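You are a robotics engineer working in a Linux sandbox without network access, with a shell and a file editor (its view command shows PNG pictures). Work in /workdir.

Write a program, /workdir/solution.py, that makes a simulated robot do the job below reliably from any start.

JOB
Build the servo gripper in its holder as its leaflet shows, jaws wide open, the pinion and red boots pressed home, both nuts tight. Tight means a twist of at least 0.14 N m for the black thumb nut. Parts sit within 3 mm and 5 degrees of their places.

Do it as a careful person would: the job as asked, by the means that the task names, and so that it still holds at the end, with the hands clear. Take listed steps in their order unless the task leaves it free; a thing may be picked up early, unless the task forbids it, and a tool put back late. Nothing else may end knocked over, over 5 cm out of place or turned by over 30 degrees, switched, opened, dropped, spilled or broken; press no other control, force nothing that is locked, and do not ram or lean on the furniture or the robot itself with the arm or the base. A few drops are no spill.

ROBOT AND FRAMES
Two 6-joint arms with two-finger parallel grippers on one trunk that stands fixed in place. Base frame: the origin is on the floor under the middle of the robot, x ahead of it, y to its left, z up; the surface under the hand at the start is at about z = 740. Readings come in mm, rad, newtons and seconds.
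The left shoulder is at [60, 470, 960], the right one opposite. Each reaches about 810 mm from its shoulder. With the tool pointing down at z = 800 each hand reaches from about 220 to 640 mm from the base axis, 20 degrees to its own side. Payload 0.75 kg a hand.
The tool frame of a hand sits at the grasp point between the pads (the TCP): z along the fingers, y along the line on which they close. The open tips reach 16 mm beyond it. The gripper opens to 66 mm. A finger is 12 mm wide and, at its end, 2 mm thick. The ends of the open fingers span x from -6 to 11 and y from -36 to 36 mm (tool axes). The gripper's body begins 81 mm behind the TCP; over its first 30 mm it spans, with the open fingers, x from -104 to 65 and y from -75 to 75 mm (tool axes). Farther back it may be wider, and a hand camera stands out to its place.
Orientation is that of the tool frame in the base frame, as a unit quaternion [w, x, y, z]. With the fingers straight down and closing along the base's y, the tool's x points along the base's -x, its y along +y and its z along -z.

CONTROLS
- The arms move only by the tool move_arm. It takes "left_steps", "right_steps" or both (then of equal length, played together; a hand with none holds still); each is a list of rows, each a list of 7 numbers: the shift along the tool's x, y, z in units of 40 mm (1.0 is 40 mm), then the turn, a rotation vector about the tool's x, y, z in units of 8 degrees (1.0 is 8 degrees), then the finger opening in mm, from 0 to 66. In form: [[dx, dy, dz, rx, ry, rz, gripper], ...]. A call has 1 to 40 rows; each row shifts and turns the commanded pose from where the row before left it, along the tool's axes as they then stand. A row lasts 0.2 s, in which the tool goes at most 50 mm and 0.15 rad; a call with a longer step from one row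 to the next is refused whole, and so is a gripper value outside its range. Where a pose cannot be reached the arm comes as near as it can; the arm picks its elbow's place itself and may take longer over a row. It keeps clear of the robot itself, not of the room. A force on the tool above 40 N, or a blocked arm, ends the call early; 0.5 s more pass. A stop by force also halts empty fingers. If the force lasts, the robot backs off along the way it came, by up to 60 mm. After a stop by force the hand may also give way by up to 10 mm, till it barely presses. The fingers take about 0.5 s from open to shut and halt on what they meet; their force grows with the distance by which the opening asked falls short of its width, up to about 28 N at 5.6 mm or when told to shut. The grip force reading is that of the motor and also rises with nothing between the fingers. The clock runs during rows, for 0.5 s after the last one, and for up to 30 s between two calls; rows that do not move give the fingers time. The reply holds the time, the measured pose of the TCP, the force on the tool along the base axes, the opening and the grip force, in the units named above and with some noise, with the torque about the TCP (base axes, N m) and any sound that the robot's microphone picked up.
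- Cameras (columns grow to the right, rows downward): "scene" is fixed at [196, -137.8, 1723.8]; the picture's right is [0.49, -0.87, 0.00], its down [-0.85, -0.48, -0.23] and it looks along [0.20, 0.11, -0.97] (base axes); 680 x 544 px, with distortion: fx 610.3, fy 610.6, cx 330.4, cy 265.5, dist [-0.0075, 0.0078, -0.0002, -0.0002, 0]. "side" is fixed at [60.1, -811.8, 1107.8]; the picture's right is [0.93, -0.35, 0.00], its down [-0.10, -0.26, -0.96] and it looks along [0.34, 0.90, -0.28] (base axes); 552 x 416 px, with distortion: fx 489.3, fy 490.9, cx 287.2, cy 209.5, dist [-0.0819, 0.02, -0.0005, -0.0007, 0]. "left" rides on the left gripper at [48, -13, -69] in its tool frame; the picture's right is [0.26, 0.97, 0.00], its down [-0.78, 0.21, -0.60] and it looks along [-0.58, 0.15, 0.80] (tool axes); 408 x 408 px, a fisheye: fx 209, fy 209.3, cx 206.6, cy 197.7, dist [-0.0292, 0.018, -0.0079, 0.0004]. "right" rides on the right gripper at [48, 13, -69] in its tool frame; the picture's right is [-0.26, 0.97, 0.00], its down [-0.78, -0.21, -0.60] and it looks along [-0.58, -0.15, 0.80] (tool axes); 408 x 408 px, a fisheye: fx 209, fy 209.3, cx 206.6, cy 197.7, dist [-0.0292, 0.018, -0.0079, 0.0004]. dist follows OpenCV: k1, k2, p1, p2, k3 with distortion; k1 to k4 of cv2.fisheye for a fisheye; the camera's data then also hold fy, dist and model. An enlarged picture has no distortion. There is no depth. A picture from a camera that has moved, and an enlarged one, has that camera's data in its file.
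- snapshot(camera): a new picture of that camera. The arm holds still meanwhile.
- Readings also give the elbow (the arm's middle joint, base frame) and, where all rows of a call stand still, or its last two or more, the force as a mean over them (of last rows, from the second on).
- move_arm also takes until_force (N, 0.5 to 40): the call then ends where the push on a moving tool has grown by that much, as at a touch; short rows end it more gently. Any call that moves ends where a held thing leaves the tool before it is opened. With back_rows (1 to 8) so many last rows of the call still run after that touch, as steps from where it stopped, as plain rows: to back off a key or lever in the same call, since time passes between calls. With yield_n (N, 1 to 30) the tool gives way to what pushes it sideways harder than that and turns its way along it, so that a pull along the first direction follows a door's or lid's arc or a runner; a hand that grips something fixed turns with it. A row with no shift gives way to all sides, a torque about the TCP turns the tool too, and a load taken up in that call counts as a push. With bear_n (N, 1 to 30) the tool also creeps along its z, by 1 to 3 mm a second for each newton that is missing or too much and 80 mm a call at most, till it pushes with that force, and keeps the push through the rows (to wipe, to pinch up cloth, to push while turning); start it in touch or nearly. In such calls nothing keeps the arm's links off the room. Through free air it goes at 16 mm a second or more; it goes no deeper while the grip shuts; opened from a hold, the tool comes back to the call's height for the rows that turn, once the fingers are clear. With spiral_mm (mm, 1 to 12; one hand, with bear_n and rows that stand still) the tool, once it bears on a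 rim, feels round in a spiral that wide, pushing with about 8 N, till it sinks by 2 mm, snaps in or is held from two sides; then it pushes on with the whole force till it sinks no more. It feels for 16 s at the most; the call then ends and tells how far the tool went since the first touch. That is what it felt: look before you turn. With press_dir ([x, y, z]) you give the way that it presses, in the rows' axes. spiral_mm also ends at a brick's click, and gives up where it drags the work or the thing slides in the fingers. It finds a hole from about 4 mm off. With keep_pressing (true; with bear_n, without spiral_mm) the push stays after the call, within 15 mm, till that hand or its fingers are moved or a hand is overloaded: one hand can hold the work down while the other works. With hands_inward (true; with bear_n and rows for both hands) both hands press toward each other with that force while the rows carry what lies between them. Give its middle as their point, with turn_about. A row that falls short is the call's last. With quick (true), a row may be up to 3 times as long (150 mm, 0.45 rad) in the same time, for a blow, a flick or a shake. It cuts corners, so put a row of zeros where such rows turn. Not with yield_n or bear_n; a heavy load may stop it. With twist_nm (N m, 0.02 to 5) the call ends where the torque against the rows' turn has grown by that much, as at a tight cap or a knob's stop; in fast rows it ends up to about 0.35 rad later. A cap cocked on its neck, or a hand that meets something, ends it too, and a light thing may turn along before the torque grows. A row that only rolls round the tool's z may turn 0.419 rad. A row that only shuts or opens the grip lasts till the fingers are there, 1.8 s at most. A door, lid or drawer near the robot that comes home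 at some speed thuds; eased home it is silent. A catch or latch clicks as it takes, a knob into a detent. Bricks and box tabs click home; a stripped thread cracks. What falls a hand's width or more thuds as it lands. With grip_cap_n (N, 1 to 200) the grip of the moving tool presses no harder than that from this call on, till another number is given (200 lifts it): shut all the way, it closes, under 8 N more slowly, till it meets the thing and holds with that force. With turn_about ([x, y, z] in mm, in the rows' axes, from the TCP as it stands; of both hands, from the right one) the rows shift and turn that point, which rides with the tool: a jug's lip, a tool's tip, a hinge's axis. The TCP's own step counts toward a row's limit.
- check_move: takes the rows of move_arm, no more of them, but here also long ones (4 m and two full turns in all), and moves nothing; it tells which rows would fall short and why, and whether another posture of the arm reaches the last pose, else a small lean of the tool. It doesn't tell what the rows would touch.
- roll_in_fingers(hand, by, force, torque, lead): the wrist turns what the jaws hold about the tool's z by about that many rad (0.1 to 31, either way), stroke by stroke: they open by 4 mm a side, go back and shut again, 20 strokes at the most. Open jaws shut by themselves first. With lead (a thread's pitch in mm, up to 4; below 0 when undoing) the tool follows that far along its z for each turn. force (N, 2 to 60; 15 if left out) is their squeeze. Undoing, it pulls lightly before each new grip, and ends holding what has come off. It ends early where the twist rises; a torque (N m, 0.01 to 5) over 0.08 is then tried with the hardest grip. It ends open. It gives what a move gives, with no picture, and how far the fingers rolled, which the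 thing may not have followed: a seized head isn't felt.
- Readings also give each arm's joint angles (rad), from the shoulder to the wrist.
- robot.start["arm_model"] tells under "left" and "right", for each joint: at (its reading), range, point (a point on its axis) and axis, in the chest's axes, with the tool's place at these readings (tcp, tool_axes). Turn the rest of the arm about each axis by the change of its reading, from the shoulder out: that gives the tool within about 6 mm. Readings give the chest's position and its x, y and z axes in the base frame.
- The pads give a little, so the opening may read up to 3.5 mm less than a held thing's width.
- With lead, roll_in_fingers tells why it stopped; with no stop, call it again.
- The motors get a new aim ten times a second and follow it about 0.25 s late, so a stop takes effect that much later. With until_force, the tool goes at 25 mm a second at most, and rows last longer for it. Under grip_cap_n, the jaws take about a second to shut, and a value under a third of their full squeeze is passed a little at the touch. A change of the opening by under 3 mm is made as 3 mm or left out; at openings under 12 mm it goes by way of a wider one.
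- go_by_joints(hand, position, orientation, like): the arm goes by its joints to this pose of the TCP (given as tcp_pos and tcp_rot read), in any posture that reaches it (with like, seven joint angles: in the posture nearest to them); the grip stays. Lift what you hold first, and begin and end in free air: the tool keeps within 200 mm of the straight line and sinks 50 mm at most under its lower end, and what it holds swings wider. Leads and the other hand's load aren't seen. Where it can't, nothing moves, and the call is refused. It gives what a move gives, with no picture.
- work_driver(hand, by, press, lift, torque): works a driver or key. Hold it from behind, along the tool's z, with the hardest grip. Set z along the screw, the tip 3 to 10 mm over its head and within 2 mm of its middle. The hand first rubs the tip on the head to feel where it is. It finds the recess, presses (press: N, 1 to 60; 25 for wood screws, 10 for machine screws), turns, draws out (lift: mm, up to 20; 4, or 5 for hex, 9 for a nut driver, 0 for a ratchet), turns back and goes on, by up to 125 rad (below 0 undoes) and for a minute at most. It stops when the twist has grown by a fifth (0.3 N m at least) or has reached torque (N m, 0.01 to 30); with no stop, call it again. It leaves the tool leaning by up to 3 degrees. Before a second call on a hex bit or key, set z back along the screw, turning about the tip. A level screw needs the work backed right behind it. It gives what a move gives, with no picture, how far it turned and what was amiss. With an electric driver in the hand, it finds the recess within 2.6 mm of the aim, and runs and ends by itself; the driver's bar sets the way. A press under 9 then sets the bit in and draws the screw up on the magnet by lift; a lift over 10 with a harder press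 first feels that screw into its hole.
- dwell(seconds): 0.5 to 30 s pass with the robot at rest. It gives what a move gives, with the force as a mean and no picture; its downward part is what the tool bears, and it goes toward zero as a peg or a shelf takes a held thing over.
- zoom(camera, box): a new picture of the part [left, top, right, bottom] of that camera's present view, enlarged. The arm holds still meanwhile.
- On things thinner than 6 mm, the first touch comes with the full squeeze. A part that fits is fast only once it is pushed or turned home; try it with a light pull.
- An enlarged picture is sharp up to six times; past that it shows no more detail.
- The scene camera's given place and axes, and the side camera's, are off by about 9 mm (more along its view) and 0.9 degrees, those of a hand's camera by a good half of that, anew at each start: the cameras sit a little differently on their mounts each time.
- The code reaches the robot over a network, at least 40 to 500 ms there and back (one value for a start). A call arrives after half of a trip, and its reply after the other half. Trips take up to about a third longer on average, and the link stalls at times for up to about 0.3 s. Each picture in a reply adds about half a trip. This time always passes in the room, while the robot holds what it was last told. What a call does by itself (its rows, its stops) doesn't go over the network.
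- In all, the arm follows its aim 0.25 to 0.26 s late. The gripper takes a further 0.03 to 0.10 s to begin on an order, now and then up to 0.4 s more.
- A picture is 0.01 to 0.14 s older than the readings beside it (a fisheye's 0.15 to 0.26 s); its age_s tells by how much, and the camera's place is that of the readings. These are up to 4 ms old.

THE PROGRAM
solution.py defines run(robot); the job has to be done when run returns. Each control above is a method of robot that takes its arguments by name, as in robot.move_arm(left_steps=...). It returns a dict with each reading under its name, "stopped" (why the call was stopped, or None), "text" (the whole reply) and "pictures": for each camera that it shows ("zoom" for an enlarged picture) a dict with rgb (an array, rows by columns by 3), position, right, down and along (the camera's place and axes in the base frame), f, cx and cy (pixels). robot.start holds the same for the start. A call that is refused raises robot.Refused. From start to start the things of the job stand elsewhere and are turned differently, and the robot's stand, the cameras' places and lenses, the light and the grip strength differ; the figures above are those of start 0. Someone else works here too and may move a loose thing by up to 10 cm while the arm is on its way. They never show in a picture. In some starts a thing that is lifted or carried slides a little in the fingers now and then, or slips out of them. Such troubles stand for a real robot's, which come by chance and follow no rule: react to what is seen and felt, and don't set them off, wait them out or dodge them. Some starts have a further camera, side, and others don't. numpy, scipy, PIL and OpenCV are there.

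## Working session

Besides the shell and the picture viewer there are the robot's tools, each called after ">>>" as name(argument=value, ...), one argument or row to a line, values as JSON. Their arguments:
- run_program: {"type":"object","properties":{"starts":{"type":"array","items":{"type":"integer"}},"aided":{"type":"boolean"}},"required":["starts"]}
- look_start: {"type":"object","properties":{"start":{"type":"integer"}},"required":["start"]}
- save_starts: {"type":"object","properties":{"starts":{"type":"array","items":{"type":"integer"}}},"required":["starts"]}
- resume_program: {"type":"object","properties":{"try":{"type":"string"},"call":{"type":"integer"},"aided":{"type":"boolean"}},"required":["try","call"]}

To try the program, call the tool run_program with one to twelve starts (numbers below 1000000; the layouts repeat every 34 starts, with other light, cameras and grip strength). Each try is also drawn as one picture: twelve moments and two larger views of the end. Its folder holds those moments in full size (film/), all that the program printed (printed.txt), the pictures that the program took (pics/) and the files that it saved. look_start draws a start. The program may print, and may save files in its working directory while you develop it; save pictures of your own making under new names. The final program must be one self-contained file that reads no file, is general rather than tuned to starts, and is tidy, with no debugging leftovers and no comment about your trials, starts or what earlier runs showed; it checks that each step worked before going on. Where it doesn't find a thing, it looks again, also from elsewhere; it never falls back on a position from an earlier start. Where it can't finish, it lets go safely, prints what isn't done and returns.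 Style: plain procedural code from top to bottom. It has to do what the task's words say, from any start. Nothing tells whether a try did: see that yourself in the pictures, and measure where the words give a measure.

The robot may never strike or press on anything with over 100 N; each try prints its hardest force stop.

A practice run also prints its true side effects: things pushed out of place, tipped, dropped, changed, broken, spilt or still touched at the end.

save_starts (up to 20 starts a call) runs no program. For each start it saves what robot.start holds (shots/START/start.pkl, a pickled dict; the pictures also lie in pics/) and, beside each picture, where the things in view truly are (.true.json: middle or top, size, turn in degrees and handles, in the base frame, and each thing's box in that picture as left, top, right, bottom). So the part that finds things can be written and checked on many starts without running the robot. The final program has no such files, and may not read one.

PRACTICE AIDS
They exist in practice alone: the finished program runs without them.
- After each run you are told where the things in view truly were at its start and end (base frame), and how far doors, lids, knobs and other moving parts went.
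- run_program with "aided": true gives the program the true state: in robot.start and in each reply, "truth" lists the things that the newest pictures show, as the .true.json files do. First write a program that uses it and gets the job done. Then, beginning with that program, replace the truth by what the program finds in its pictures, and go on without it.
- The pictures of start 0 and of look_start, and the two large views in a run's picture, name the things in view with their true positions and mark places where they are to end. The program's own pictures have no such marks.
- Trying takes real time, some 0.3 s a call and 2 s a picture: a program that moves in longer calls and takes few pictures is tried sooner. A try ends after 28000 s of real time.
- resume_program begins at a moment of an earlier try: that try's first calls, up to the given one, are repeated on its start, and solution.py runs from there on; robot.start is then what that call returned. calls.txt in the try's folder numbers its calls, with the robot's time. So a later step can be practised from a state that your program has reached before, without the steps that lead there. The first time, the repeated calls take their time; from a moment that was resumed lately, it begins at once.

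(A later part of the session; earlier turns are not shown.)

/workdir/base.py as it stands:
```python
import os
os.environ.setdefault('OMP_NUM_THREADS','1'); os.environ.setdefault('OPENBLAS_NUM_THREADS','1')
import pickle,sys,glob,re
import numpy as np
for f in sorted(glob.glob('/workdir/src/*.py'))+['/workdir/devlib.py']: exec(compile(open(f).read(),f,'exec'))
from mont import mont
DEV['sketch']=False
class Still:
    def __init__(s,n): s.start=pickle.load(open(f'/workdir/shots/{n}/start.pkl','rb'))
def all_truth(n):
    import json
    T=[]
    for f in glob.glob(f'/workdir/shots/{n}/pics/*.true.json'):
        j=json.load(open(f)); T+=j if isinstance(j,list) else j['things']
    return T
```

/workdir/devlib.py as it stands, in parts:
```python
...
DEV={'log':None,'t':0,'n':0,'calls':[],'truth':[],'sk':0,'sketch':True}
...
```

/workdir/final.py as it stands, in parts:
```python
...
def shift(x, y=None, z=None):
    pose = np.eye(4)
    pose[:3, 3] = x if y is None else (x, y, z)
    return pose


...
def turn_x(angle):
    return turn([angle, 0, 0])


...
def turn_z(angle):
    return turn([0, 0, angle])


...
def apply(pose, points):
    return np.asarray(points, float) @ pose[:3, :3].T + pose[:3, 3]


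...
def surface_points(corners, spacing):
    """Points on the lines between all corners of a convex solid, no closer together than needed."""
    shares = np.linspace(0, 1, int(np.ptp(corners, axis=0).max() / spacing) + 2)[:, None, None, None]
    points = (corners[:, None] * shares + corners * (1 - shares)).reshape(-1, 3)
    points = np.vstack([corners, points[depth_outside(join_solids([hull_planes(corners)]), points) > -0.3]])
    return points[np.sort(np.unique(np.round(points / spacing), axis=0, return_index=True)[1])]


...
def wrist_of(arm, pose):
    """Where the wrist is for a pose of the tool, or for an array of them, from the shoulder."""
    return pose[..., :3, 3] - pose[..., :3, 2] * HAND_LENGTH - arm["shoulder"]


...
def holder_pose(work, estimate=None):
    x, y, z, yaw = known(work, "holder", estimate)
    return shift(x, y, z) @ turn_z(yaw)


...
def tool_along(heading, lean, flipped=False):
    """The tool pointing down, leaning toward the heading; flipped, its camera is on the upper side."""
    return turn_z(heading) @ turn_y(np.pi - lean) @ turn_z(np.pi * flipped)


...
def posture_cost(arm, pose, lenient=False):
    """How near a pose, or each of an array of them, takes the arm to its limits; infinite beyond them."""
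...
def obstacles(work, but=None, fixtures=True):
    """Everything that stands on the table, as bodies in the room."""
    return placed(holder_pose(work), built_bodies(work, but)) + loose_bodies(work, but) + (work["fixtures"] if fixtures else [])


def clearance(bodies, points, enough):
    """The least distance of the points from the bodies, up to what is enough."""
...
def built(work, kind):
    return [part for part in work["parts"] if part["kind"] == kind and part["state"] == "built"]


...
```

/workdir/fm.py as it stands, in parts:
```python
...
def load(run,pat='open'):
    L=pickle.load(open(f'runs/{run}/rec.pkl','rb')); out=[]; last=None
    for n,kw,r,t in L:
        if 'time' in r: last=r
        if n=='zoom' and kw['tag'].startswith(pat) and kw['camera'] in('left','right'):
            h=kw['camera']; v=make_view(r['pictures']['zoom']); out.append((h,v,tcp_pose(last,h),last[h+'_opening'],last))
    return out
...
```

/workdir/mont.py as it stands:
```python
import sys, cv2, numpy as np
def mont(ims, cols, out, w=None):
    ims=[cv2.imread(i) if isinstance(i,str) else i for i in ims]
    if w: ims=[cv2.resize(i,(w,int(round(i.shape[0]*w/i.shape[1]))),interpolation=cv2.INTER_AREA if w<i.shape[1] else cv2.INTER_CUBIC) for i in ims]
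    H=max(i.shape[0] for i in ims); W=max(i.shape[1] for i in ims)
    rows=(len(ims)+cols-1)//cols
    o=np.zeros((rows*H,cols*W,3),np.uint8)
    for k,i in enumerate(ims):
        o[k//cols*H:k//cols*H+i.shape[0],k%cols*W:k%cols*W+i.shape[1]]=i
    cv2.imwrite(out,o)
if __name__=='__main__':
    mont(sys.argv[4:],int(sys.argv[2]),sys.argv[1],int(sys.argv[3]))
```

```bash
cd /workdir; cat > t49.py <<'EOF'
from base import *
DEV['log']=open('/dev/null','w')
work=pickle.load(open(f'runs/028_start0/state_673.pkl','rb'))
print(work['arms']['right']['limits'])
work['parts']=[p for p in work['parts'] if p['state']=='built']; work['fixtures']=[]
DENSE=np.vstack([surface_points(piece,3.5) for piece in FINGERS[1]['pieces']])
P=np.vstack([(DENSE+[0,10.7+4,0])*[1,s,1] for s in SIDES]); ROOT=P[P[:,2]<0]
arm=work['arms']['right']
for xy in ((585,-5),(535,-5)):
  work['estimate'][:2]=xy
  pose=holder_pose(work)@max((p['seat'] for p in built(work,'nut')),key=lambda s:(holder_pose(work)@s)[0,3])
  bodies=[b for b in obstacles(work) if b[0] is not SHAPES['nut'] or np.linalg.norm((b[1]-pose)[:2,3])>10]
  for flip in (False,True):
   for tilts in ((0,),(-12,0,12)):
    print(xy,'flip',flip,tilts); H=np.arange(-25,111,5); print('   ',' '.join('%3d'%h for h in H))
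    for L in range(20,71,5):
        row=[]
        for h in H:
            best='  .'; bc=-9
            for a in tilts:
                lean=L*DEG
                T=shift(pose[:3,3]+[0,0,8+np.cos(lean)+5.1*np.sin(lean)])@turn_z(h*DEG)@turn_x(a*DEG)@tool_along(0,lean,flip)@shift(-TIP)
                if np.linalg.norm(wrist_of(arm,T))>600 or posture_cost(arm,T,True)==np.inf: continue
                c=min(clearance(bodies,apply(T,ROOT),20),clearance(bodies,apply(T,HAND_POINTS),30)-6,apply(T,HAND_CORNERS)[:,2].min()-748)
                if c>bc: bc=c; best='%3d'%round(c)
            row.append(best)
        print('%3d'%L,' '.join(row))
EOF
timeout 550 python t49.py
```

```text
[[-3.05  3.05]
 [-1.82  1.22]
 [ 0.03  3.11]
 [-3.05  3.05]
 [-1.83  2.2 ]
 [-3.05  3.05]]
(585, -5) flip False (0,)
    -25 -20 -15 -10  -5   0   5  10  15  20  25  30  35  40  45  50  55  60  65  70  75  80  85  90  95 100 105 110
 20   .   .   .   .   .   .   .   .   .   .   .   .   .   .   .   .   .   .   .   .   .   .   .   .   .   .   .   .
 25   .   .   .   .   .   .   .   .   .   .   .   .   .   .   .   .   .   .   .   .   .   .   .   .   .   .   .   .
 30   .   .   .   .   .   .   .   .   .   .   .   .   .   .   .   .   .   .   .   .   .   .   .   .   .   .   .   .
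 35   .   .   .   .   .   .   .   .   .   .   .   .   .   .   .   .   .   .   .   .   .   .   .   .   .   .   .   .
 40   .   .   .   .   .   .   .   .   .   0   1   1   1   3   4   7   4   .   .   .   .   .   .   .   .   .   .   .
 45   .   .   .   .   .   .   .  -3  -3  -3  -3  -3  -2   1   4   7   4   1  -1   .   .   .   .   .   .   .   .   .
 50   .   .   .   .   .   .   .  -6  -5  -5  -6  -5  -3   0   4   7   4   1  -3  -5   .   .   .   .   .   .   .   .
 55   .   .   .   .   .   .  -6  -6  -4  -5  -5  -5  -2   0   3   7   3   0  -3  -6  -6   .   .   .   .   .   .   .
 60   .   .   .   .   .   .  -6  -6  -4  -6  -5  -5  -3   1   3   4   4   0  -3  -6  -6   .   .   .   .   .   .   .
 65   .   .   .   .   .   .  -6  -6  -4  -6  -5  -6  -2   .  -1   1   3   0  -3  -6  -6   .   .   .   .   .   .   .
 70   .   .   .   .   .   .  -6  -6  -5  -6  -5  -6  -4   .  -2  -2   3   0  -3  -6  -6   .   .   .   .   .   .   .
(585, -5) flip False (-12, 0, 12)
    -25 -20 -15 -10  -5   0   5  10  15  20  25  30  35  40  45  50  55  60  65  70  75  80  85  90  95 100 105 110
 20   .   .   .   .   .   .   .   .   .   .   .   .   .   .   .   .   .   .   .   .   .   .   .   .   .   .   .   .
 25   .   .   .   .   .   .   .   .   .   .   .   .   .   .   .   .   .   .   .   .   .   .   .   .   .   .   .   .
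 30   .   .   .   .   .   .   .   .   .   .   .   .   .   .   .   .   .   .   .   .   .   .   .   .   .   .   .   .
 35   .   .   .   .   .   .   .   .   .  -2  -1   .   .   .   .   .   8   .   .   .   .   .   .   .   .   .   .   .
 40   .   .   .   .   .   .  -6  -4  -5   0   1   1   4   5   7   7   7   4   1  -1  -3   .   .   .   .   .   .   .
 45   .   .   .   .   .  -6  -6  -3  -3  -3   1   1   1   3   6   7   7   3   0  -3  -6  -6   .   .   .   .   .   .
 50   .   .   .   .  -6  -6  -6  -5  -1  -2  -2  -3   0   2   6   7   4   2  -1  -4  -6  -6   .   .   .   .   .   .
 55   .   .   .   .  -6  -5  -5  -6  -3  -4  -5  -4  -2   2   5   7   4   1  -2  -5  -6  -5  -6   .   .   .   .   .
 60   .   .   .   .  -6  -5  -6  -5  -4  -6  -5  -5  -2   1   4   4   4   1  -2  -5  -6  -6  -5   .   .   .   .   .
 65   .   .   .   .   .  -5  -6  -5  -4  -6  -5  -6  -2   1   3   3   3   0  -3  -5  -6  -6   .   .   .   .   .   .
 70   .   .   .   .   .  -6  -6  -6  -4  -6  -5  -6  -4   0   3   1   3   0  -3  -6  -6  -5   .   .   .   .   .   .
(585, -5) flip True (0,)
    -25 -20 -15 -10  -5   0   5  10  15  20  25  30  35  40  45  50  55  60  65  70  75  80  85  90  95 100 105 110
 20   .   .   .   .   .   .   .   .   .   .   .   .   .   .   .   .   .   .   .   .   .   .   .   .   .   .   .   .
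 25   .   .   .   .   .   .   .   .   .   .   .   .   .   .   .   .   .   .   .   .   .   .   .   .   .   .   .   .
 30   .   .   .   .   .   .   .   .   .   .   .   .   .   .   .   .   .   .   .   .   .   .   .   .   .   .   .   .
 35   .   .   .   .   .   .   .   .   .   .   .   .   3   .   8   .   .   .   .   .   .   .   .   .   .   .   .   .
 40   .   .   .   .   .   .   .   .  -4  -2  -1  -1   0   .   5   7   5   4   .   .   .   .   .   .   .   .   .   .
 45   .   .   .   .   .   .   .  -6  -5  -4  -5  -4  -2   .   3   7   3   1  -1  -4   .   .   .   .   .   .   .   .
 50   .   .   .   .   .   .  -6  -6  -5  -5  -5  -5  -2   .   3   7   3   1  -3  -5  -5   .   .   .   .   .   .   .
 55   .   .   .   .   .   .  -6  -6  -6  -5  -5  -6  -2   .   3   4   3   0  -3  -6  -5   .   .   .   .   .   .   .
 60   .   .   .   .   .   .  -5  -6  -6  -5  -4  -6  -3   0   0   2   4   0  -3  -6  -5   .   .   .   .   .   .   .
 65   .   .   .   .   .   .  -5  -6  -6  -5  -4  -6  -3   .  -2   2   3   0  -3  -5  -6   .   .   .   .   .   .   .
 70   .   .   .   .   .   .  -5  -6  -6  -5  -4  -6  -4   .  -2   2   3   0  -3  -6  -5   .   .   .   .   .   .   .
(585, -5) flip True (-12, 0, 12)
    -25 -20 -15 -10  -5   0   5  10  15  20  25  30  35  40  45  50  55  60  65  70  75  80  85  90  95 100 105 110
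 20   .   .   .   .   .   .   .   .   .   .   .   .   .   .   .   .   .   .   .   .   .   .   .   .   .   .   .   .
 25   .   .   .   .   .   .   .   .   .   .   .   .   .   .   .   .   .   .   .   .   .   .   .   .   .   .   .   .
 30   .   .   .   .   .   .   .   .   .   .   .   .   .   .   .   .   .   .   .   .   .   .   .   .   .   .   .   .
 35   .   .   .   .   .   .   .  -5  -3  -3  -2   0   3   .   8   7   8   6   4   1   .   .   .   .   .   .   .   .
 40   .   .   .   .   .  -6  -6  -5  -4  -2  -1   0   2   4   8   8   5   4   1  -1  -4  -5   .   .   .   .   .   .
 45   .   .   .   .   .  -5  -6  -5  -5  -2  -2  -1  -1   4   6   7   3   4   0  -3  -6  -5   .   .   .   .   .   .
 50   .   .   .   .  -6  -5  -6  -5  -4  -3  -4  -4  -1   2   6   7   4   2  -1  -4  -5  -5  -4   .   .   .   .   .
 55   .   .   .   .  -6  -5  -6  -5  -5  -4  -5  -5  -1   2   5   4   3   1  -2  -5  -5  -4  -5   .   .   .   .   .
 60   .   .   .   .  -6  -5  -5  -6  -5  -5  -4  -5  -2   1   4   4   4   1  -2  -5  -5  -4   .   .   .   .   .   .
 65   .   .   .   .   .  -5  -5  -6  -5  -4  -4  -6  -3   1   3   5   3   0  -3  -5  -6  -5   .   .   .   .   .   .
 70   .   .   .   .   .  -6  -5  -6  -5  -4  -4  -6  -4   0   0   2   3   0  -3  -5  -5  -4   .   .   .   .   .   .
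(535, -5) flip False (0,)
    -25 -20 -15 -10  -5   0   5  10  15  20  25  30  35  40  45  50  55  60  65  70  75  80  85  90  95 100 105 110
 20   .   .   .   .   .   .   .   .   .   .   .   .   .   .   .   .   .   .   .   .   .   .   .   .   .   .   .   .
 25   .   .   .   .   .   .   .   .   .   .   .   .   .   .   .   .   .   .   .   .   .   .   .   .   .   .   .   .
 30   .   .   .   .   .   .   .   .   5   5   6   6   7   8  10  12  11   8   7   7   .   .   .   .   .   .   .   .
 35   .   .   .   .   .   .   0   2   2   3   3   4   4   5   7   9   8   6   4   4   4   3   .   .   .   .   .   .
 40   .   .   .   .   .   0  -1   0   0   0   1   1   1   3   4   7   4   4   1   1   1   0   0   .   .   .   .   .
 45   .   .   .   .  -3  -3  -3  -3  -3  -3  -3  -3  -2   1   4   7   4   1  -1  -3  -3  -3  -3  -3   .   .   .   .
 50   .   .   .   .  -6  -5  -6  -6  -5  -5  -6  -5  -3   0   4   7   4   1  -3  -5  -5  -6  -5  -6   .   .   .   .
 55   .   .   .   .  -6  -4  -6  -6  -4  -5  -5  -5  -2   0   3   7   3   0  -3  -6  -6  -5  -5  -5   .   .   .   .
 60   .   .   .   .  -6  -5  -6  -6  -4  -6  -5  -5  -3   1   3   4   4   0  -3  -6  -6  -6  -6  -5   .   .   .   .
 65   .   .   .   .  -6  -5  -6  -6  -4  -6  -5  -6  -2  -1  -1   1   3   0  -3  -6  -6  -6  -6  -5   .   .   .   .
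 70   .   .   .   .  -6  -5  -6  -6  -5  -6  -5  -6  -4   .   .  -2   3   0  -3  -6  -6  -6  -6  -5   .   .   .   .
(535, -5) flip False (-12, 0, 12)
    -25 -20 -15 -10  -5   0   5  10  15  20  25  30  35  40  45  50  55  60  65  70  75  80  85  90  95 100 105 110
 20   .   .   .   .   .   .   .   .   .   .   .   .   .   .   .   .   .   .   .   .   .   .   .   .   .   .   .   .
 25   .   .   .   .   .  -1   0   2   2   4   5   6   9   .   .   8  10  11   9   6   5   4   2   .   .   .   .   .
 30   .   .   .  -4  -4  -4  -2  -1   5   5   6   6   7   8  10  12  11   8   7   7   2   2   0  -1  -2   .   .   .
 35   .   .  -1  -3  -6  -5   0   2   2   3   3   5   6   7   8   9   8   7   7   4   4   3  -2  -3  -4  -5   .   .
 40   .   .  -1  -3  -5   0  -1   0   0   1   3   4   4   5   7   7   7   4   4   4   1   0   0  -5  -6  -6   .   .
 45   .   .  -2  -4  -3  -3  -3  -3  -1   1   1   1   1   3   6   7   7   3   1   1   1  -3  -3  -3  -5  -6   .   .
 50   .   .  -2  -4  -6  -5  -5  -3  -1  -2  -2  -3   0   2   6   7   4   2  -1  -3  -3  -2  -5  -6  -6  -6   .   .
 55   .   .  -3  -4  -6  -4  -5  -3  -3  -4  -5  -4  -2   2   5   7   4   1  -2  -5  -6  -4  -3  -5  -6  -6   .   .
 60   .   .  -6  -5  -6  -5  -5  -5  -4  -6  -5  -5  -3   1   4   4   4   1  -2  -5  -6  -6  -5  -4  -6  -6   .   .
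 65   .   .   .  -5  -6  -5  -6  -5  -4  -6  -5  -6  -2   1   3   3   3   0  -3  -5  -6  -5  -6  -5  -6   .   .   .
 70   .   .   .  -6  -5  -5  -6  -6  -4  -6  -5  -6  -4  -3   3   0   3   0  -3  -6  -6  -5  -6  -5  -6   .   .   .
(535, -5) flip True (0,)
    -25 -20 -15 -10  -5   0   5  10  15  20  25  30  35  40  45  50  55  60  65  70  75  80  85  90  95 100 105 110
 20   .   .   .   .   .   .   .   .   .   .   .   .   .   .   .   .   .   .   .   .   .   .   .   .   .   .   .   .
 25   .   .   .   .   .   .   .   .   .   .   4   6   8   .   .  15  13  10   .   .   .   .   .   .   .   .   .   .
 30   .   .   .   .   .   .   .   0   1   1   2   5   5   .   .  12  11   8   7   5   5   .   .   .   .   .   .   .
 35   .   .   .   .   .  -1  -1  -2  -1  -1   0   2   3   .   .  10   9   6   4   2   2   0   .   .   .   .   .   .
 40   .   .   .   .   .  -3  -4  -4  -4  -2  -1  -1   0   .   5   7   5   4   1   0  -1  -1  -2   .   .   .   .   .
 45   .   .   .   .  -5  -3  -5  -6  -5  -4  -5  -4  -2   1   3   7   3   1  -1  -4  -4  -5  -3  -6   .   .   .   .
 50   .   .   .   .  -5  -5  -6  -6  -5  -5  -5  -5  -2   0   3   7   3   1  -3  -5  -5  -5  -4  -5   .   .   .   .
 55   .   .   .   .  -5  -5  -6  -6  -6  -5  -5  -6  -2   1   3   4   3   0  -3  -6  -5  -4  -5  -6   .   .   .   .
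 60   .   .   .   .  -5  -5  -5  -6  -6  -5  -4  -6  -3   0   0   2   4   0  -3  -6  -5  -4  -5  -6   .   .   .   .
 65   .   .   .   .  -5  -5  -5  -6  -6  -5  -4  -6  -3  -2  -2   2   3   0  -3  -5  -6  -4  -5  -6   .   .   .   .
 70   .   .   .   .  -5  -5  -5  -6  -6  -5  -4  -6  -4  -4  -2   2   3   0  -3  -6  -5  -4  -5  -6   .   .   .   .
(535, -5) flip True (-12, 0, 12)
    -25 -20 -15 -10  -5   0   5  10  15  20  25  30  35  40  45  50  55  60  65  70  75  80  85  90  95 100 105 110
 20   .   .   .   .   .   .   .   .   .   .   .   .   .   .   .   .   .   .   .   .   .   .   .   .   .   .   .   .
 25   .   .   .   .  -5  -4  -4  -1   1   2   4   6   8   6  13  15  13  11  10   6   5   3   1   0   .   .   .   .
 30   .   .  -2  -4  -5  -5  -6   0   1   1   2   5   5   7  10  12  11   9   7   5   5   0   0  -2  -4   .   .   .
 35   .   .  -2  -4  -6  -1  -1  -2  -1   0   2   3   3   6   8  10   9   6   5   4   2   0  -3  -4  -6  -6   .   .
 40   .   .  -1  -4  -6  -3  -4  -4  -1   1   0   0   2   4   8   8   5   4   2   2   0  -1  -2  -4  -5  -5   .   .
 45   .   .  -3  -3  -5  -3  -5  -3  -2  -2  -2  -1  -1   4   6   7   3   4   0  -1  -1  -1  -3  -6  -6  -6   .   .
 50   .   .  -4  -4  -5  -5  -5  -4  -4  -3  -4  -4  -1   2   6   7   4   2  -1  -4  -4  -3  -4  -5  -5  -6   .   .
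 55   .   .  -6  -5  -5  -5  -5  -5  -5  -4  -5  -5  -1   2   5   4   3   1  -2  -5  -5  -4  -5  -6  -6  -6   .   .
 60   .   .  -6  -5  -5  -5  -5  -6  -5  -5  -4  -5  -3   1   4   4   4   1  -2  -5  -5  -3  -5  -6  -6  -5   .   .
 65   .   .   .  -6  -5  -5  -5  -6  -5  -4  -4  -6  -3   1   3   5   3   0  -3  -5  -6  -3  -5  -6  -6   .   .   .
 70   .   .   .  -6  -5  -5  -5  -6  -5  -4  -4  -6  -3  -4   0   2   3   0  -3  -5  -5  -4  -5  -6  -6   .   .   .
```

```bash
cd /workdir && ls && wc -l src/*.py && cat build.py && cat dev_solution.py && cat ed.py
```

```text
__pycache__
base.py
build.py
dev0.py
dev_solution.py
devlib.py
drv_full.py
ed.py
exp_nut.py
fake.py
final.py
fm.py
kin0.py
lay.py
lay2.py
lg.sh
lib0.py
meas.py
mont.py
pics
plot.py
pm.py
rec.py
rect.py
replay.py
runs
shots
show.py
solution.py
src
src_026
src_027
start0
t1.py
t10.py
t11.py
t12.py
t13.py
t14.py
t15.py
t16.py
t17.py
t18.py
t19.py
t2.py
t20.py
t21.py
t22.py
t23.py
t24.py
t25.py
t26.py
t27.py
t28.py
t29.py
t3.py
t30.py
t31.py
t32.py
t33.py
t4.py
t40.py
t41.py
t42.py
t43.py
t44.py
t45.py
t46.py
t47.py
t48.py
t49.py
t5.py
t6.py
t7.py
t8.py
t9.py
v
   102 src/a_geometry.py
   101 src/b_shapes.py
   127 src/c_models.py
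   191 src/d_vision.py
    65 src/e_arm.py
   219 src/f_calibration.py
   283 src/g_motion.py
   280 src/h_planning.py
   385 src/i_survey.py
   168 src/j_handling.py
   294 src/k_steps.py
   125 src/l_nuts.py
   114 src/m_run.py
  2454 total
"""src/*.py -> final.py (no development lines)"""
import glob,re,sys
parts=[]
for f in sorted(glob.glob('/workdir/src/*.py')):
    s=''.join(l for l in open(f) if not l.rstrip().endswith('#D'))
    parts.append(s.strip('\n'))
s='\n\n\n'.join(parts)+'\n'
open('/workdir/final.py','w').write(s)
compile(s,'final.py','exec')
for w in ('note(','sketch(','peek(','truth','DEV','pickle','open(','checkpoint'):
    for i,l in enumerate(s.split('\n')):
        if re.search(r'(?<![\w_])'+re.escape(w),l): print('LEFT',i+1,l)
print(len(s.split('\n')),'lines; over 120:',sum(len(l)>120 for l in s.split('\n')))
import sys; sys.path.insert(0,'/workdir')
from base import *
import base
def run(robot):
    DEV['sketch']=True
    dev_run(robot,base.run)
def edit(f,*pairs):
    p='/workdir/'+f; s=open(p).read()
    for a,b in pairs:
        if isinstance(a,tuple): i=s.index(a[0]); j=s.index(a[1],i) if a[1] else len(s); s=s[:i]+b+s[j:]
        else: assert a in s,(f,a); s=s.replace(a,b)
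    open(p,'w').write(s)
```

```bash
cd /workdir && cat src/a_geometry.py src/b_shapes.py src/c_models.py
```

```text
import itertools

import cv2
import numpy as np
from scipy.spatial import ConvexHull

# ---------------------------------------------------------------------------
# Poses: 4 x 4 matrices, millimetres and radians
# ---------------------------------------------------------------------------

DEG = np.pi / 180
UP = np.array([0.0, 0.0, 1.0])


def unit(v):
    return np.asarray(v, float) / (np.linalg.norm(v, axis=-1, keepdims=True) + 1e-12)


def shift(x, y=None, z=None):
    pose = np.eye(4)
    pose[:3, 3] = x if y is None else (x, y, z)
    return pose


def turn(vector):
    pose = np.eye(4)
    pose[:3, :3] = cv2.Rodrigues(np.asarray(vector, float))[0]
    return pose


def turn_x(angle):
    return turn([angle, 0, 0])


def turn_y(angle):
    return turn([0, angle, 0])


def turn_z(angle):
    return turn([0, 0, angle])


def inverse(pose):
    result = np.eye(4)
    result[:3, :3] = pose[:3, :3].T
    result[:3, 3] = -pose[:3, :3].T @ pose[:3, 3]
    return result


def apply(pose, points):
    return np.asarray(points, float) @ pose[:3, :3].T + pose[:3, 3]


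def from_six(six):
    """Pose from a shift and a rotation vector."""
    return shift(six[:3]) @ turn(six[3:])


def to_six(pose):
    rot = pose[:3, :3]
    axis = np.array([rot[2, 1] - rot[1, 2], rot[0, 2] - rot[2, 0], rot[1, 0] - rot[0, 1]]) / 2
    sine, cosine = np.linalg.norm(axis), (np.trace(rot) - 1) / 2
    if cosine < -0.99:
        vector = cv2.Rodrigues(np.ascontiguousarray(rot))[0].ravel()
    else:
        vector = axis * (np.arctan2(sine, cosine) / sine if sine > 1e-9 else 1.0)
    return np.concatenate([pose[:3, 3], vector])


def yaw_of(pose):
    return np.arctan2(pose[1, 0] - pose[0, 1], pose[0, 0] + pose[1, 1])


def tilt_of(pose):
    return np.arccos(np.clip(pose[2, 2], -1, 1))


def wrap(angle, period=2 * np.pi):
    return (angle + period / 2) % period - period / 2


def spread(mm, degrees):
    """The covariance of a pose, from one or three standard deviations of each kind."""
    return np.diag(np.concatenate([np.ones(3) * mm, np.ones(3) * degrees * DEG]) ** 2)


def between(start, end, share):
    """The pose that share of the way along the straight line and the shortest turn."""
    pose = start @ turn(to_six(inverse(start) @ end)[3:] * share)
    pose[:3, 3] = start[:3, 3] + share * (end[:3, 3] - start[:3, 3])
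    return pose


def lifted(pose, height):
    return shift(0, 0, height) @ pose


def about(pivot, motion):
    """A motion that is given along the pivot's axes."""
    return pivot @ motion @ inverse(pivot)


# ---------------------------------------------------------------------------
# Shapes: convex solids (what they hide and hit) and their edges (what is seen)
# ---------------------------------------------------------------------------

EDGE_STEP = 1.5


def hull_planes(corners):
    """Faces [nx, ny, nz, d] of the convex hull; inside is n.p + d < 0."""
    planes = ConvexHull(corners).equations
    return planes[np.unique(planes.round(4), axis=0, return_index=True)[1]]


def segment(a, b):
    """Samples [point, direction] along a straight edge."""
    a, b = np.asarray(a, float), np.asarray(b, float)
    count = max(1, int(round(np.linalg.norm(b - a) / EDGE_STEP)))
    points = a + (np.arange(count)[:, None] + 0.5) / count * (b - a)
    return np.hstack([points, np.tile(unit(b - a), (count, 1))])


def outline(polygon, z):
    return np.vstack([segment([*a, z], [*b, z]) for a, b in zip(polygon, np.roll(polygon, -1, 0))])


def circle(x, y, radius, z):
    count = max(12, int(2 * np.pi * radius / EDGE_STEP))
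    a = np.arange(count) * 2 * np.pi / count
    return np.column_stack([x + radius * np.cos(a), y + radius * np.sin(a), 0 * a + z,
                            -np.sin(a), np.cos(a), 0 * a])


def rectangle(x0, x1, y0, y1):
    return np.array([[x0, y0], [x1, y0], [x1, y1], [x0, y1]], float)


def raised(polygon, z0, z1):
    return np.array([[x, y, z] for z in (z0, z1) for x, y in polygon])


def block(x0, x1, y0, y1, z0, z1):
    polygon = rectangle(x0, x1, y0, y1)
    edges = [outline(polygon, z0), outline(polygon, z1)]
    edges += [segment([x, y, z0], [x, y, z1]) for x, y in polygon]
    return {"corners": raised(polygon, z0, z1), "edges": np.vstack(edges)}


def loft(near, far):
    """The solid between two polygons in space; the far one's sides are no edges."""
    edges = [segment(a, b) for a, b in [*zip(near, far), *zip(near, np.roll(near, -1, 0))]]
    return {"corners": np.vstack([near, far]).astype(float), "edges": np.vstack(edges)}


def rounded_slab(half_x, half_y, radius, z0, z1):
    polygon = []
    for quarter, (sx, sy) in enumerate([(1, 1), (-1, 1), (-1, -1), (1, -1)]):
        for a in (quarter + np.linspace(0, 1, 4)) * np.pi / 2:
            polygon.append([sx * (half_x - radius) + radius * np.cos(a),
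                            sy * (half_y - radius) + radius * np.sin(a)])
    polygon = np.array(polygon)
    return {"corners": raised(polygon, z0, z1),
            "edges": np.vstack([outline(polygon, z0), outline(polygon, z1)])}


def cylinder(x, y, radius, z0, z1, rims=(0, 1)):
    a = np.arange(16) * np.pi / 8
    polygon = np.column_stack([x + radius * np.cos(a), y + radius * np.sin(a)])
    edges = [np.zeros((0, 6))] + [circle(x, y, radius, (z0, z1)[rim]) for rim in rims]
    return {"corners": raised(polygon, z0, z1), "edges": np.vstack(edges),
            "round": (x, y, radius, z0, z1)}


def depth_outside(solids, points):
    """How far each point lies outside the nearest solid (below zero: inside)."""
    planes, starts = solids
    distance = points @ planes[:, :3].T + planes[:, 3]
    return np.maximum.reduceat(distance, starts, axis=1).min(axis=1)


def join_solids(plane_sets):
    starts = np.cumsum([0] + [len(planes) for planes in plane_sets[:-1]])
    return np.vstack(plane_sets), starts


def make_shape(pieces, marks=(), hidden=()):
    """Union of pieces. Marks are further edges; hidden pieces have no edges."""
    solids = join_solids([hull_planes(piece["corners"]) for piece in [*pieces, *hidden]])
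    edges = np.vstack([piece["edges"] for piece in pieces])
    first = unit(np.cross(edges[:, 3:], [0.31, 0.17, 0.93]))
    second = np.cross(edges[:, 3:], first)
    filled = sum(depth_outside(solids, edges[:, :3] + 0.4 * (np.cos(a) * first + np.sin(a) * second)) < 0
                 for a in (np.arange(24) + 0.37) * np.pi / 12)
    edges = edges[(np.abs(filled - 12) > 2) & (filled < 22)]
    corners = np.vstack([piece["corners"] for piece in [*pieces, *hidden]])
    return {"solids": solids, "edges": np.vstack([edges, *marks]), "marks": np.vstack([edges[:0], *marks]),
            "corners": corners,
            "low": corners.min(axis=0), "high": corners.max(axis=0),
            "pieces": [piece["corners"] for piece in [*pieces, *hidden]],
            "rounds": [piece["round"] for piece in pieces if "round" in piece]}


# ---------------------------------------------------------------------------
# The kit and the gripper. A part's frame has z up as it is built in, from its underside.
# ---------------------------------------------------------------------------

SIDES = (-1, 1)
STUD_Y = 33.0
TOOTH = 2 * np.pi / 24


def mirrored(side, near, far):
    return sorted([side * near, side * far])


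def housing_shape():
    """The origin is on the table under the servo's shaft."""
    pieces = [block(-42, -10.6, -42, 42, 4, 32.7), block(30.6, 42, -42, 42, 4, 32.7)]
    for side in SIDES:
        pieces += [block(-42, 42, *mirrored(side, 10.6, 42), 4, 32.7),
                   block(-42, 42, *mirrored(side, 27, 42), 32.7, 45),
                   cylinder(0, side * STUD_Y, 3, 45, 72.5, rims=())]
    marks = [circle(0, side * STUD_Y, 2.7, 72.7) for side in SIDES] + [outline(rectangle(-10.6, 30.6, -10.6, 10.6), 32.7)]
    return make_shape(pieces, marks, hidden=[block(-12, 32, -12, 12, 4, 7)])


def holder_shape():
    """The tray that the housing stands in, with a millimetre of play."""
    pieces = []
    for side in SIDES:
        pieces += [block(-48, 48, *mirrored(side, 43.3, 48), 0, 18),
                   block(*mirrored(side, 43.3, 48), -48, 48, 0, 18),
                   block(*mirrored(side, 48, 57.5), -47.7, 47.7, 0, 3)]
    return make_shape(pieces, [circle(side * 53.5, y, 3.7, 3.3) for side in SIDES for y in (-35.8, 35.8)])


def servo_shape():
    pieces = [block(-19.75, 19.75, -9.85, 9.85, 0.3, 34.9), block(-26.7, 26.7, -8.9, 8.9, 25.1, 27.4),
              cylinder(-9.9, 0, 3, 35.9, 41.8, rims=())]
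    holes = [circle(a * 24.1, b * 4.95, 1.8, 27.4) for a in SIDES for b in SIDES]
    return make_shape(pieces, holes + [circle(-9.9, 0, 3, 41.8)] * 3)


def plate_shape():
    pieces, marks = [rounded_slab(50, 42, 5, 0, 4)], [circle(0, 0, 7.4, 4)]
    for side in SIDES:
        pieces += [block(-50, 50, *mirrored(side, 20.4, 24.6), 4, 12),
                   block(*mirrored(side, 46.5, 50), -20.4, 20.4, 4, 10),
                   cylinder(0, side * STUD_Y, 8, 4, 12)]
        pieces += [block(*mirrored(end, 15, 46.5), *mirrored(side, 8.8, 11.2), 4, 5.5) for end in SIDES]
        marks.append(circle(0, side * STUD_Y, 3.3, 12))
    return make_shape(pieces, marks)


def pinion_shape():
    marks = [circle(0, 0, 5.2, 25.1)]
    for tooth in range(24):
        flanks = [[11.0, -1.0, 12.15], [13.15, -0.35, 12.15], [13.15, 0.35, 12.15], [11.0, 1.0, 12.15]]
        a, b, c, d = apply(turn_z(tooth * TOOTH), flanks)
        marks += [segment(a, b), segment(c, d)]
    pieces = [cylinder(0, 0, 6.12, 12.15, 24.2), cylinder(0, 0, 12.85, 4.3, 12.05, rims=())]
    return make_shape(pieces, marks, hidden=[cylinder(0, 0, 6, 0, 4.3)])


def rack_shape():
    """The origin is under the post's middle; the bar runs along -x with its teeth toward -y."""
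    pieces = [block(-6, 6, -8, 8, 0, 48.8), block(-56, 6, 12, 20, 0, 7.6), block(-6, 6, 8, 12, 2.5, 7.6)]
    return make_shape(pieces, [outline(rectangle(-4.8, 4.8, -6.8, 6.8), 50)])


def cover_shape():
    holes = [circle(0, 0, 6.5, 8)] + [circle(0, side * STUD_Y, 3.3, 8) for side in SIDES]
    return make_shape([rounded_slab(18, 42, 8, 0, 8)], holes)


def nut_shape():
    return make_shape([cylinder(0, 0, 10.7, 7, 14.9, rims=(1,)), cylinder(0, 0, 6.75, 0, 7, rims=(0,))], [circle(0, 0, 9.6, 16)])


def boot_shape():
    mouth, seam = outline(rectangle(-7.6, 7.6, -9.5, 9.5), 0), outline(rectangle(-9.25, 9.25, -11.25, 11.25), 20.8)
    return make_shape([block(-9.25, 9.25, -11.25, 11.25, 0, 23.7)], [mouth, seam])


def finger_shape(side):
    """One finger of the shut gripper, in the tool frame."""
    mirror = np.array([1, side, 1])
    tip = np.array([[-0.9, 0, 16], [9.3, 0, 16], [9.3, 0.1, 16], [-0.9, 0.1, 16]])
    middle = np.array([[-14.4, 3.7, -22], [16.3, 3.7, -22], [16.3, 19.4, -22], [-14.4, 19.4, -22]])
    root = [(16.3, -22), (25, -31), (28, -38), (27, -44), (21, -50), (21, -81), (-22, -81), (-22, -45), (-14.4, -22)]
    root = np.array([[x, y, z] for x, z in root for y in (4.5, 24)])
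    return make_shape([loft(tip * mirror, middle * mirror)], hidden=[{"corners": root * mirror}])


SHAPES = {"holder": holder_shape(), "housing": housing_shape(), "servo": servo_shape(), "plate": plate_shape(),
          "pinion": pinion_shape(), "rack": rack_shape(), "cover": cover_shape(), "nut": nut_shape(),
          "boot": boot_shape()}
FINGERS = {side: finger_shape(side) for side in SIDES}


def surface_points(corners, spacing):
    """Points on the lines between all corners of a convex solid, no closer together than needed."""
    shares = np.linspace(0, 1, int(np.ptp(corners, axis=0).max() / spacing) + 2)[:, None, None, None]
    points = (corners[:, None] * shares + corners * (1 - shares)).reshape(-1, 3)
    points = np.vstack([corners, points[depth_outside(join_solids([hull_planes(corners)]), points) > -0.3]])
    return points[np.sort(np.unique(np.round(points / spacing), axis=0, return_index=True)[1])]


def hand_points():
    """The gripper's bar, its two camera housings and the wrist."""
    solids = [block(-25, 25, -76, 76, -110, -80), block(38, 65, -25, 25, -86, -57),
              block(-104, -62, -23, 23, -125, -87), block(-45, 32, -32, 32, -235, -110)]
    return np.vstack([surface_points(solid["corners"], 22) for solid in solids])


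TIP = np.array([4.2, 0.0, 15.0])
HAND_POINTS = hand_points()
HAND_CORNERS = HAND_POINTS[ConvexHull(HAND_POINTS).vertices]
FINGER_POINTS = np.vstack([surface_points(piece, spacing) for piece, spacing in zip(FINGERS[1]["pieces"], (3.5, 9))])


def finger_points(opening):
    return np.vstack([(FINGER_POINTS + [0, opening / 2, 0]) * [1, side, 1] for side in SIDES])


def finger_bodies(tool, opening):
    return [(FINGERS[side], tool @ shift(0, side * opening / 2, 0)) for side in SIDES]
```

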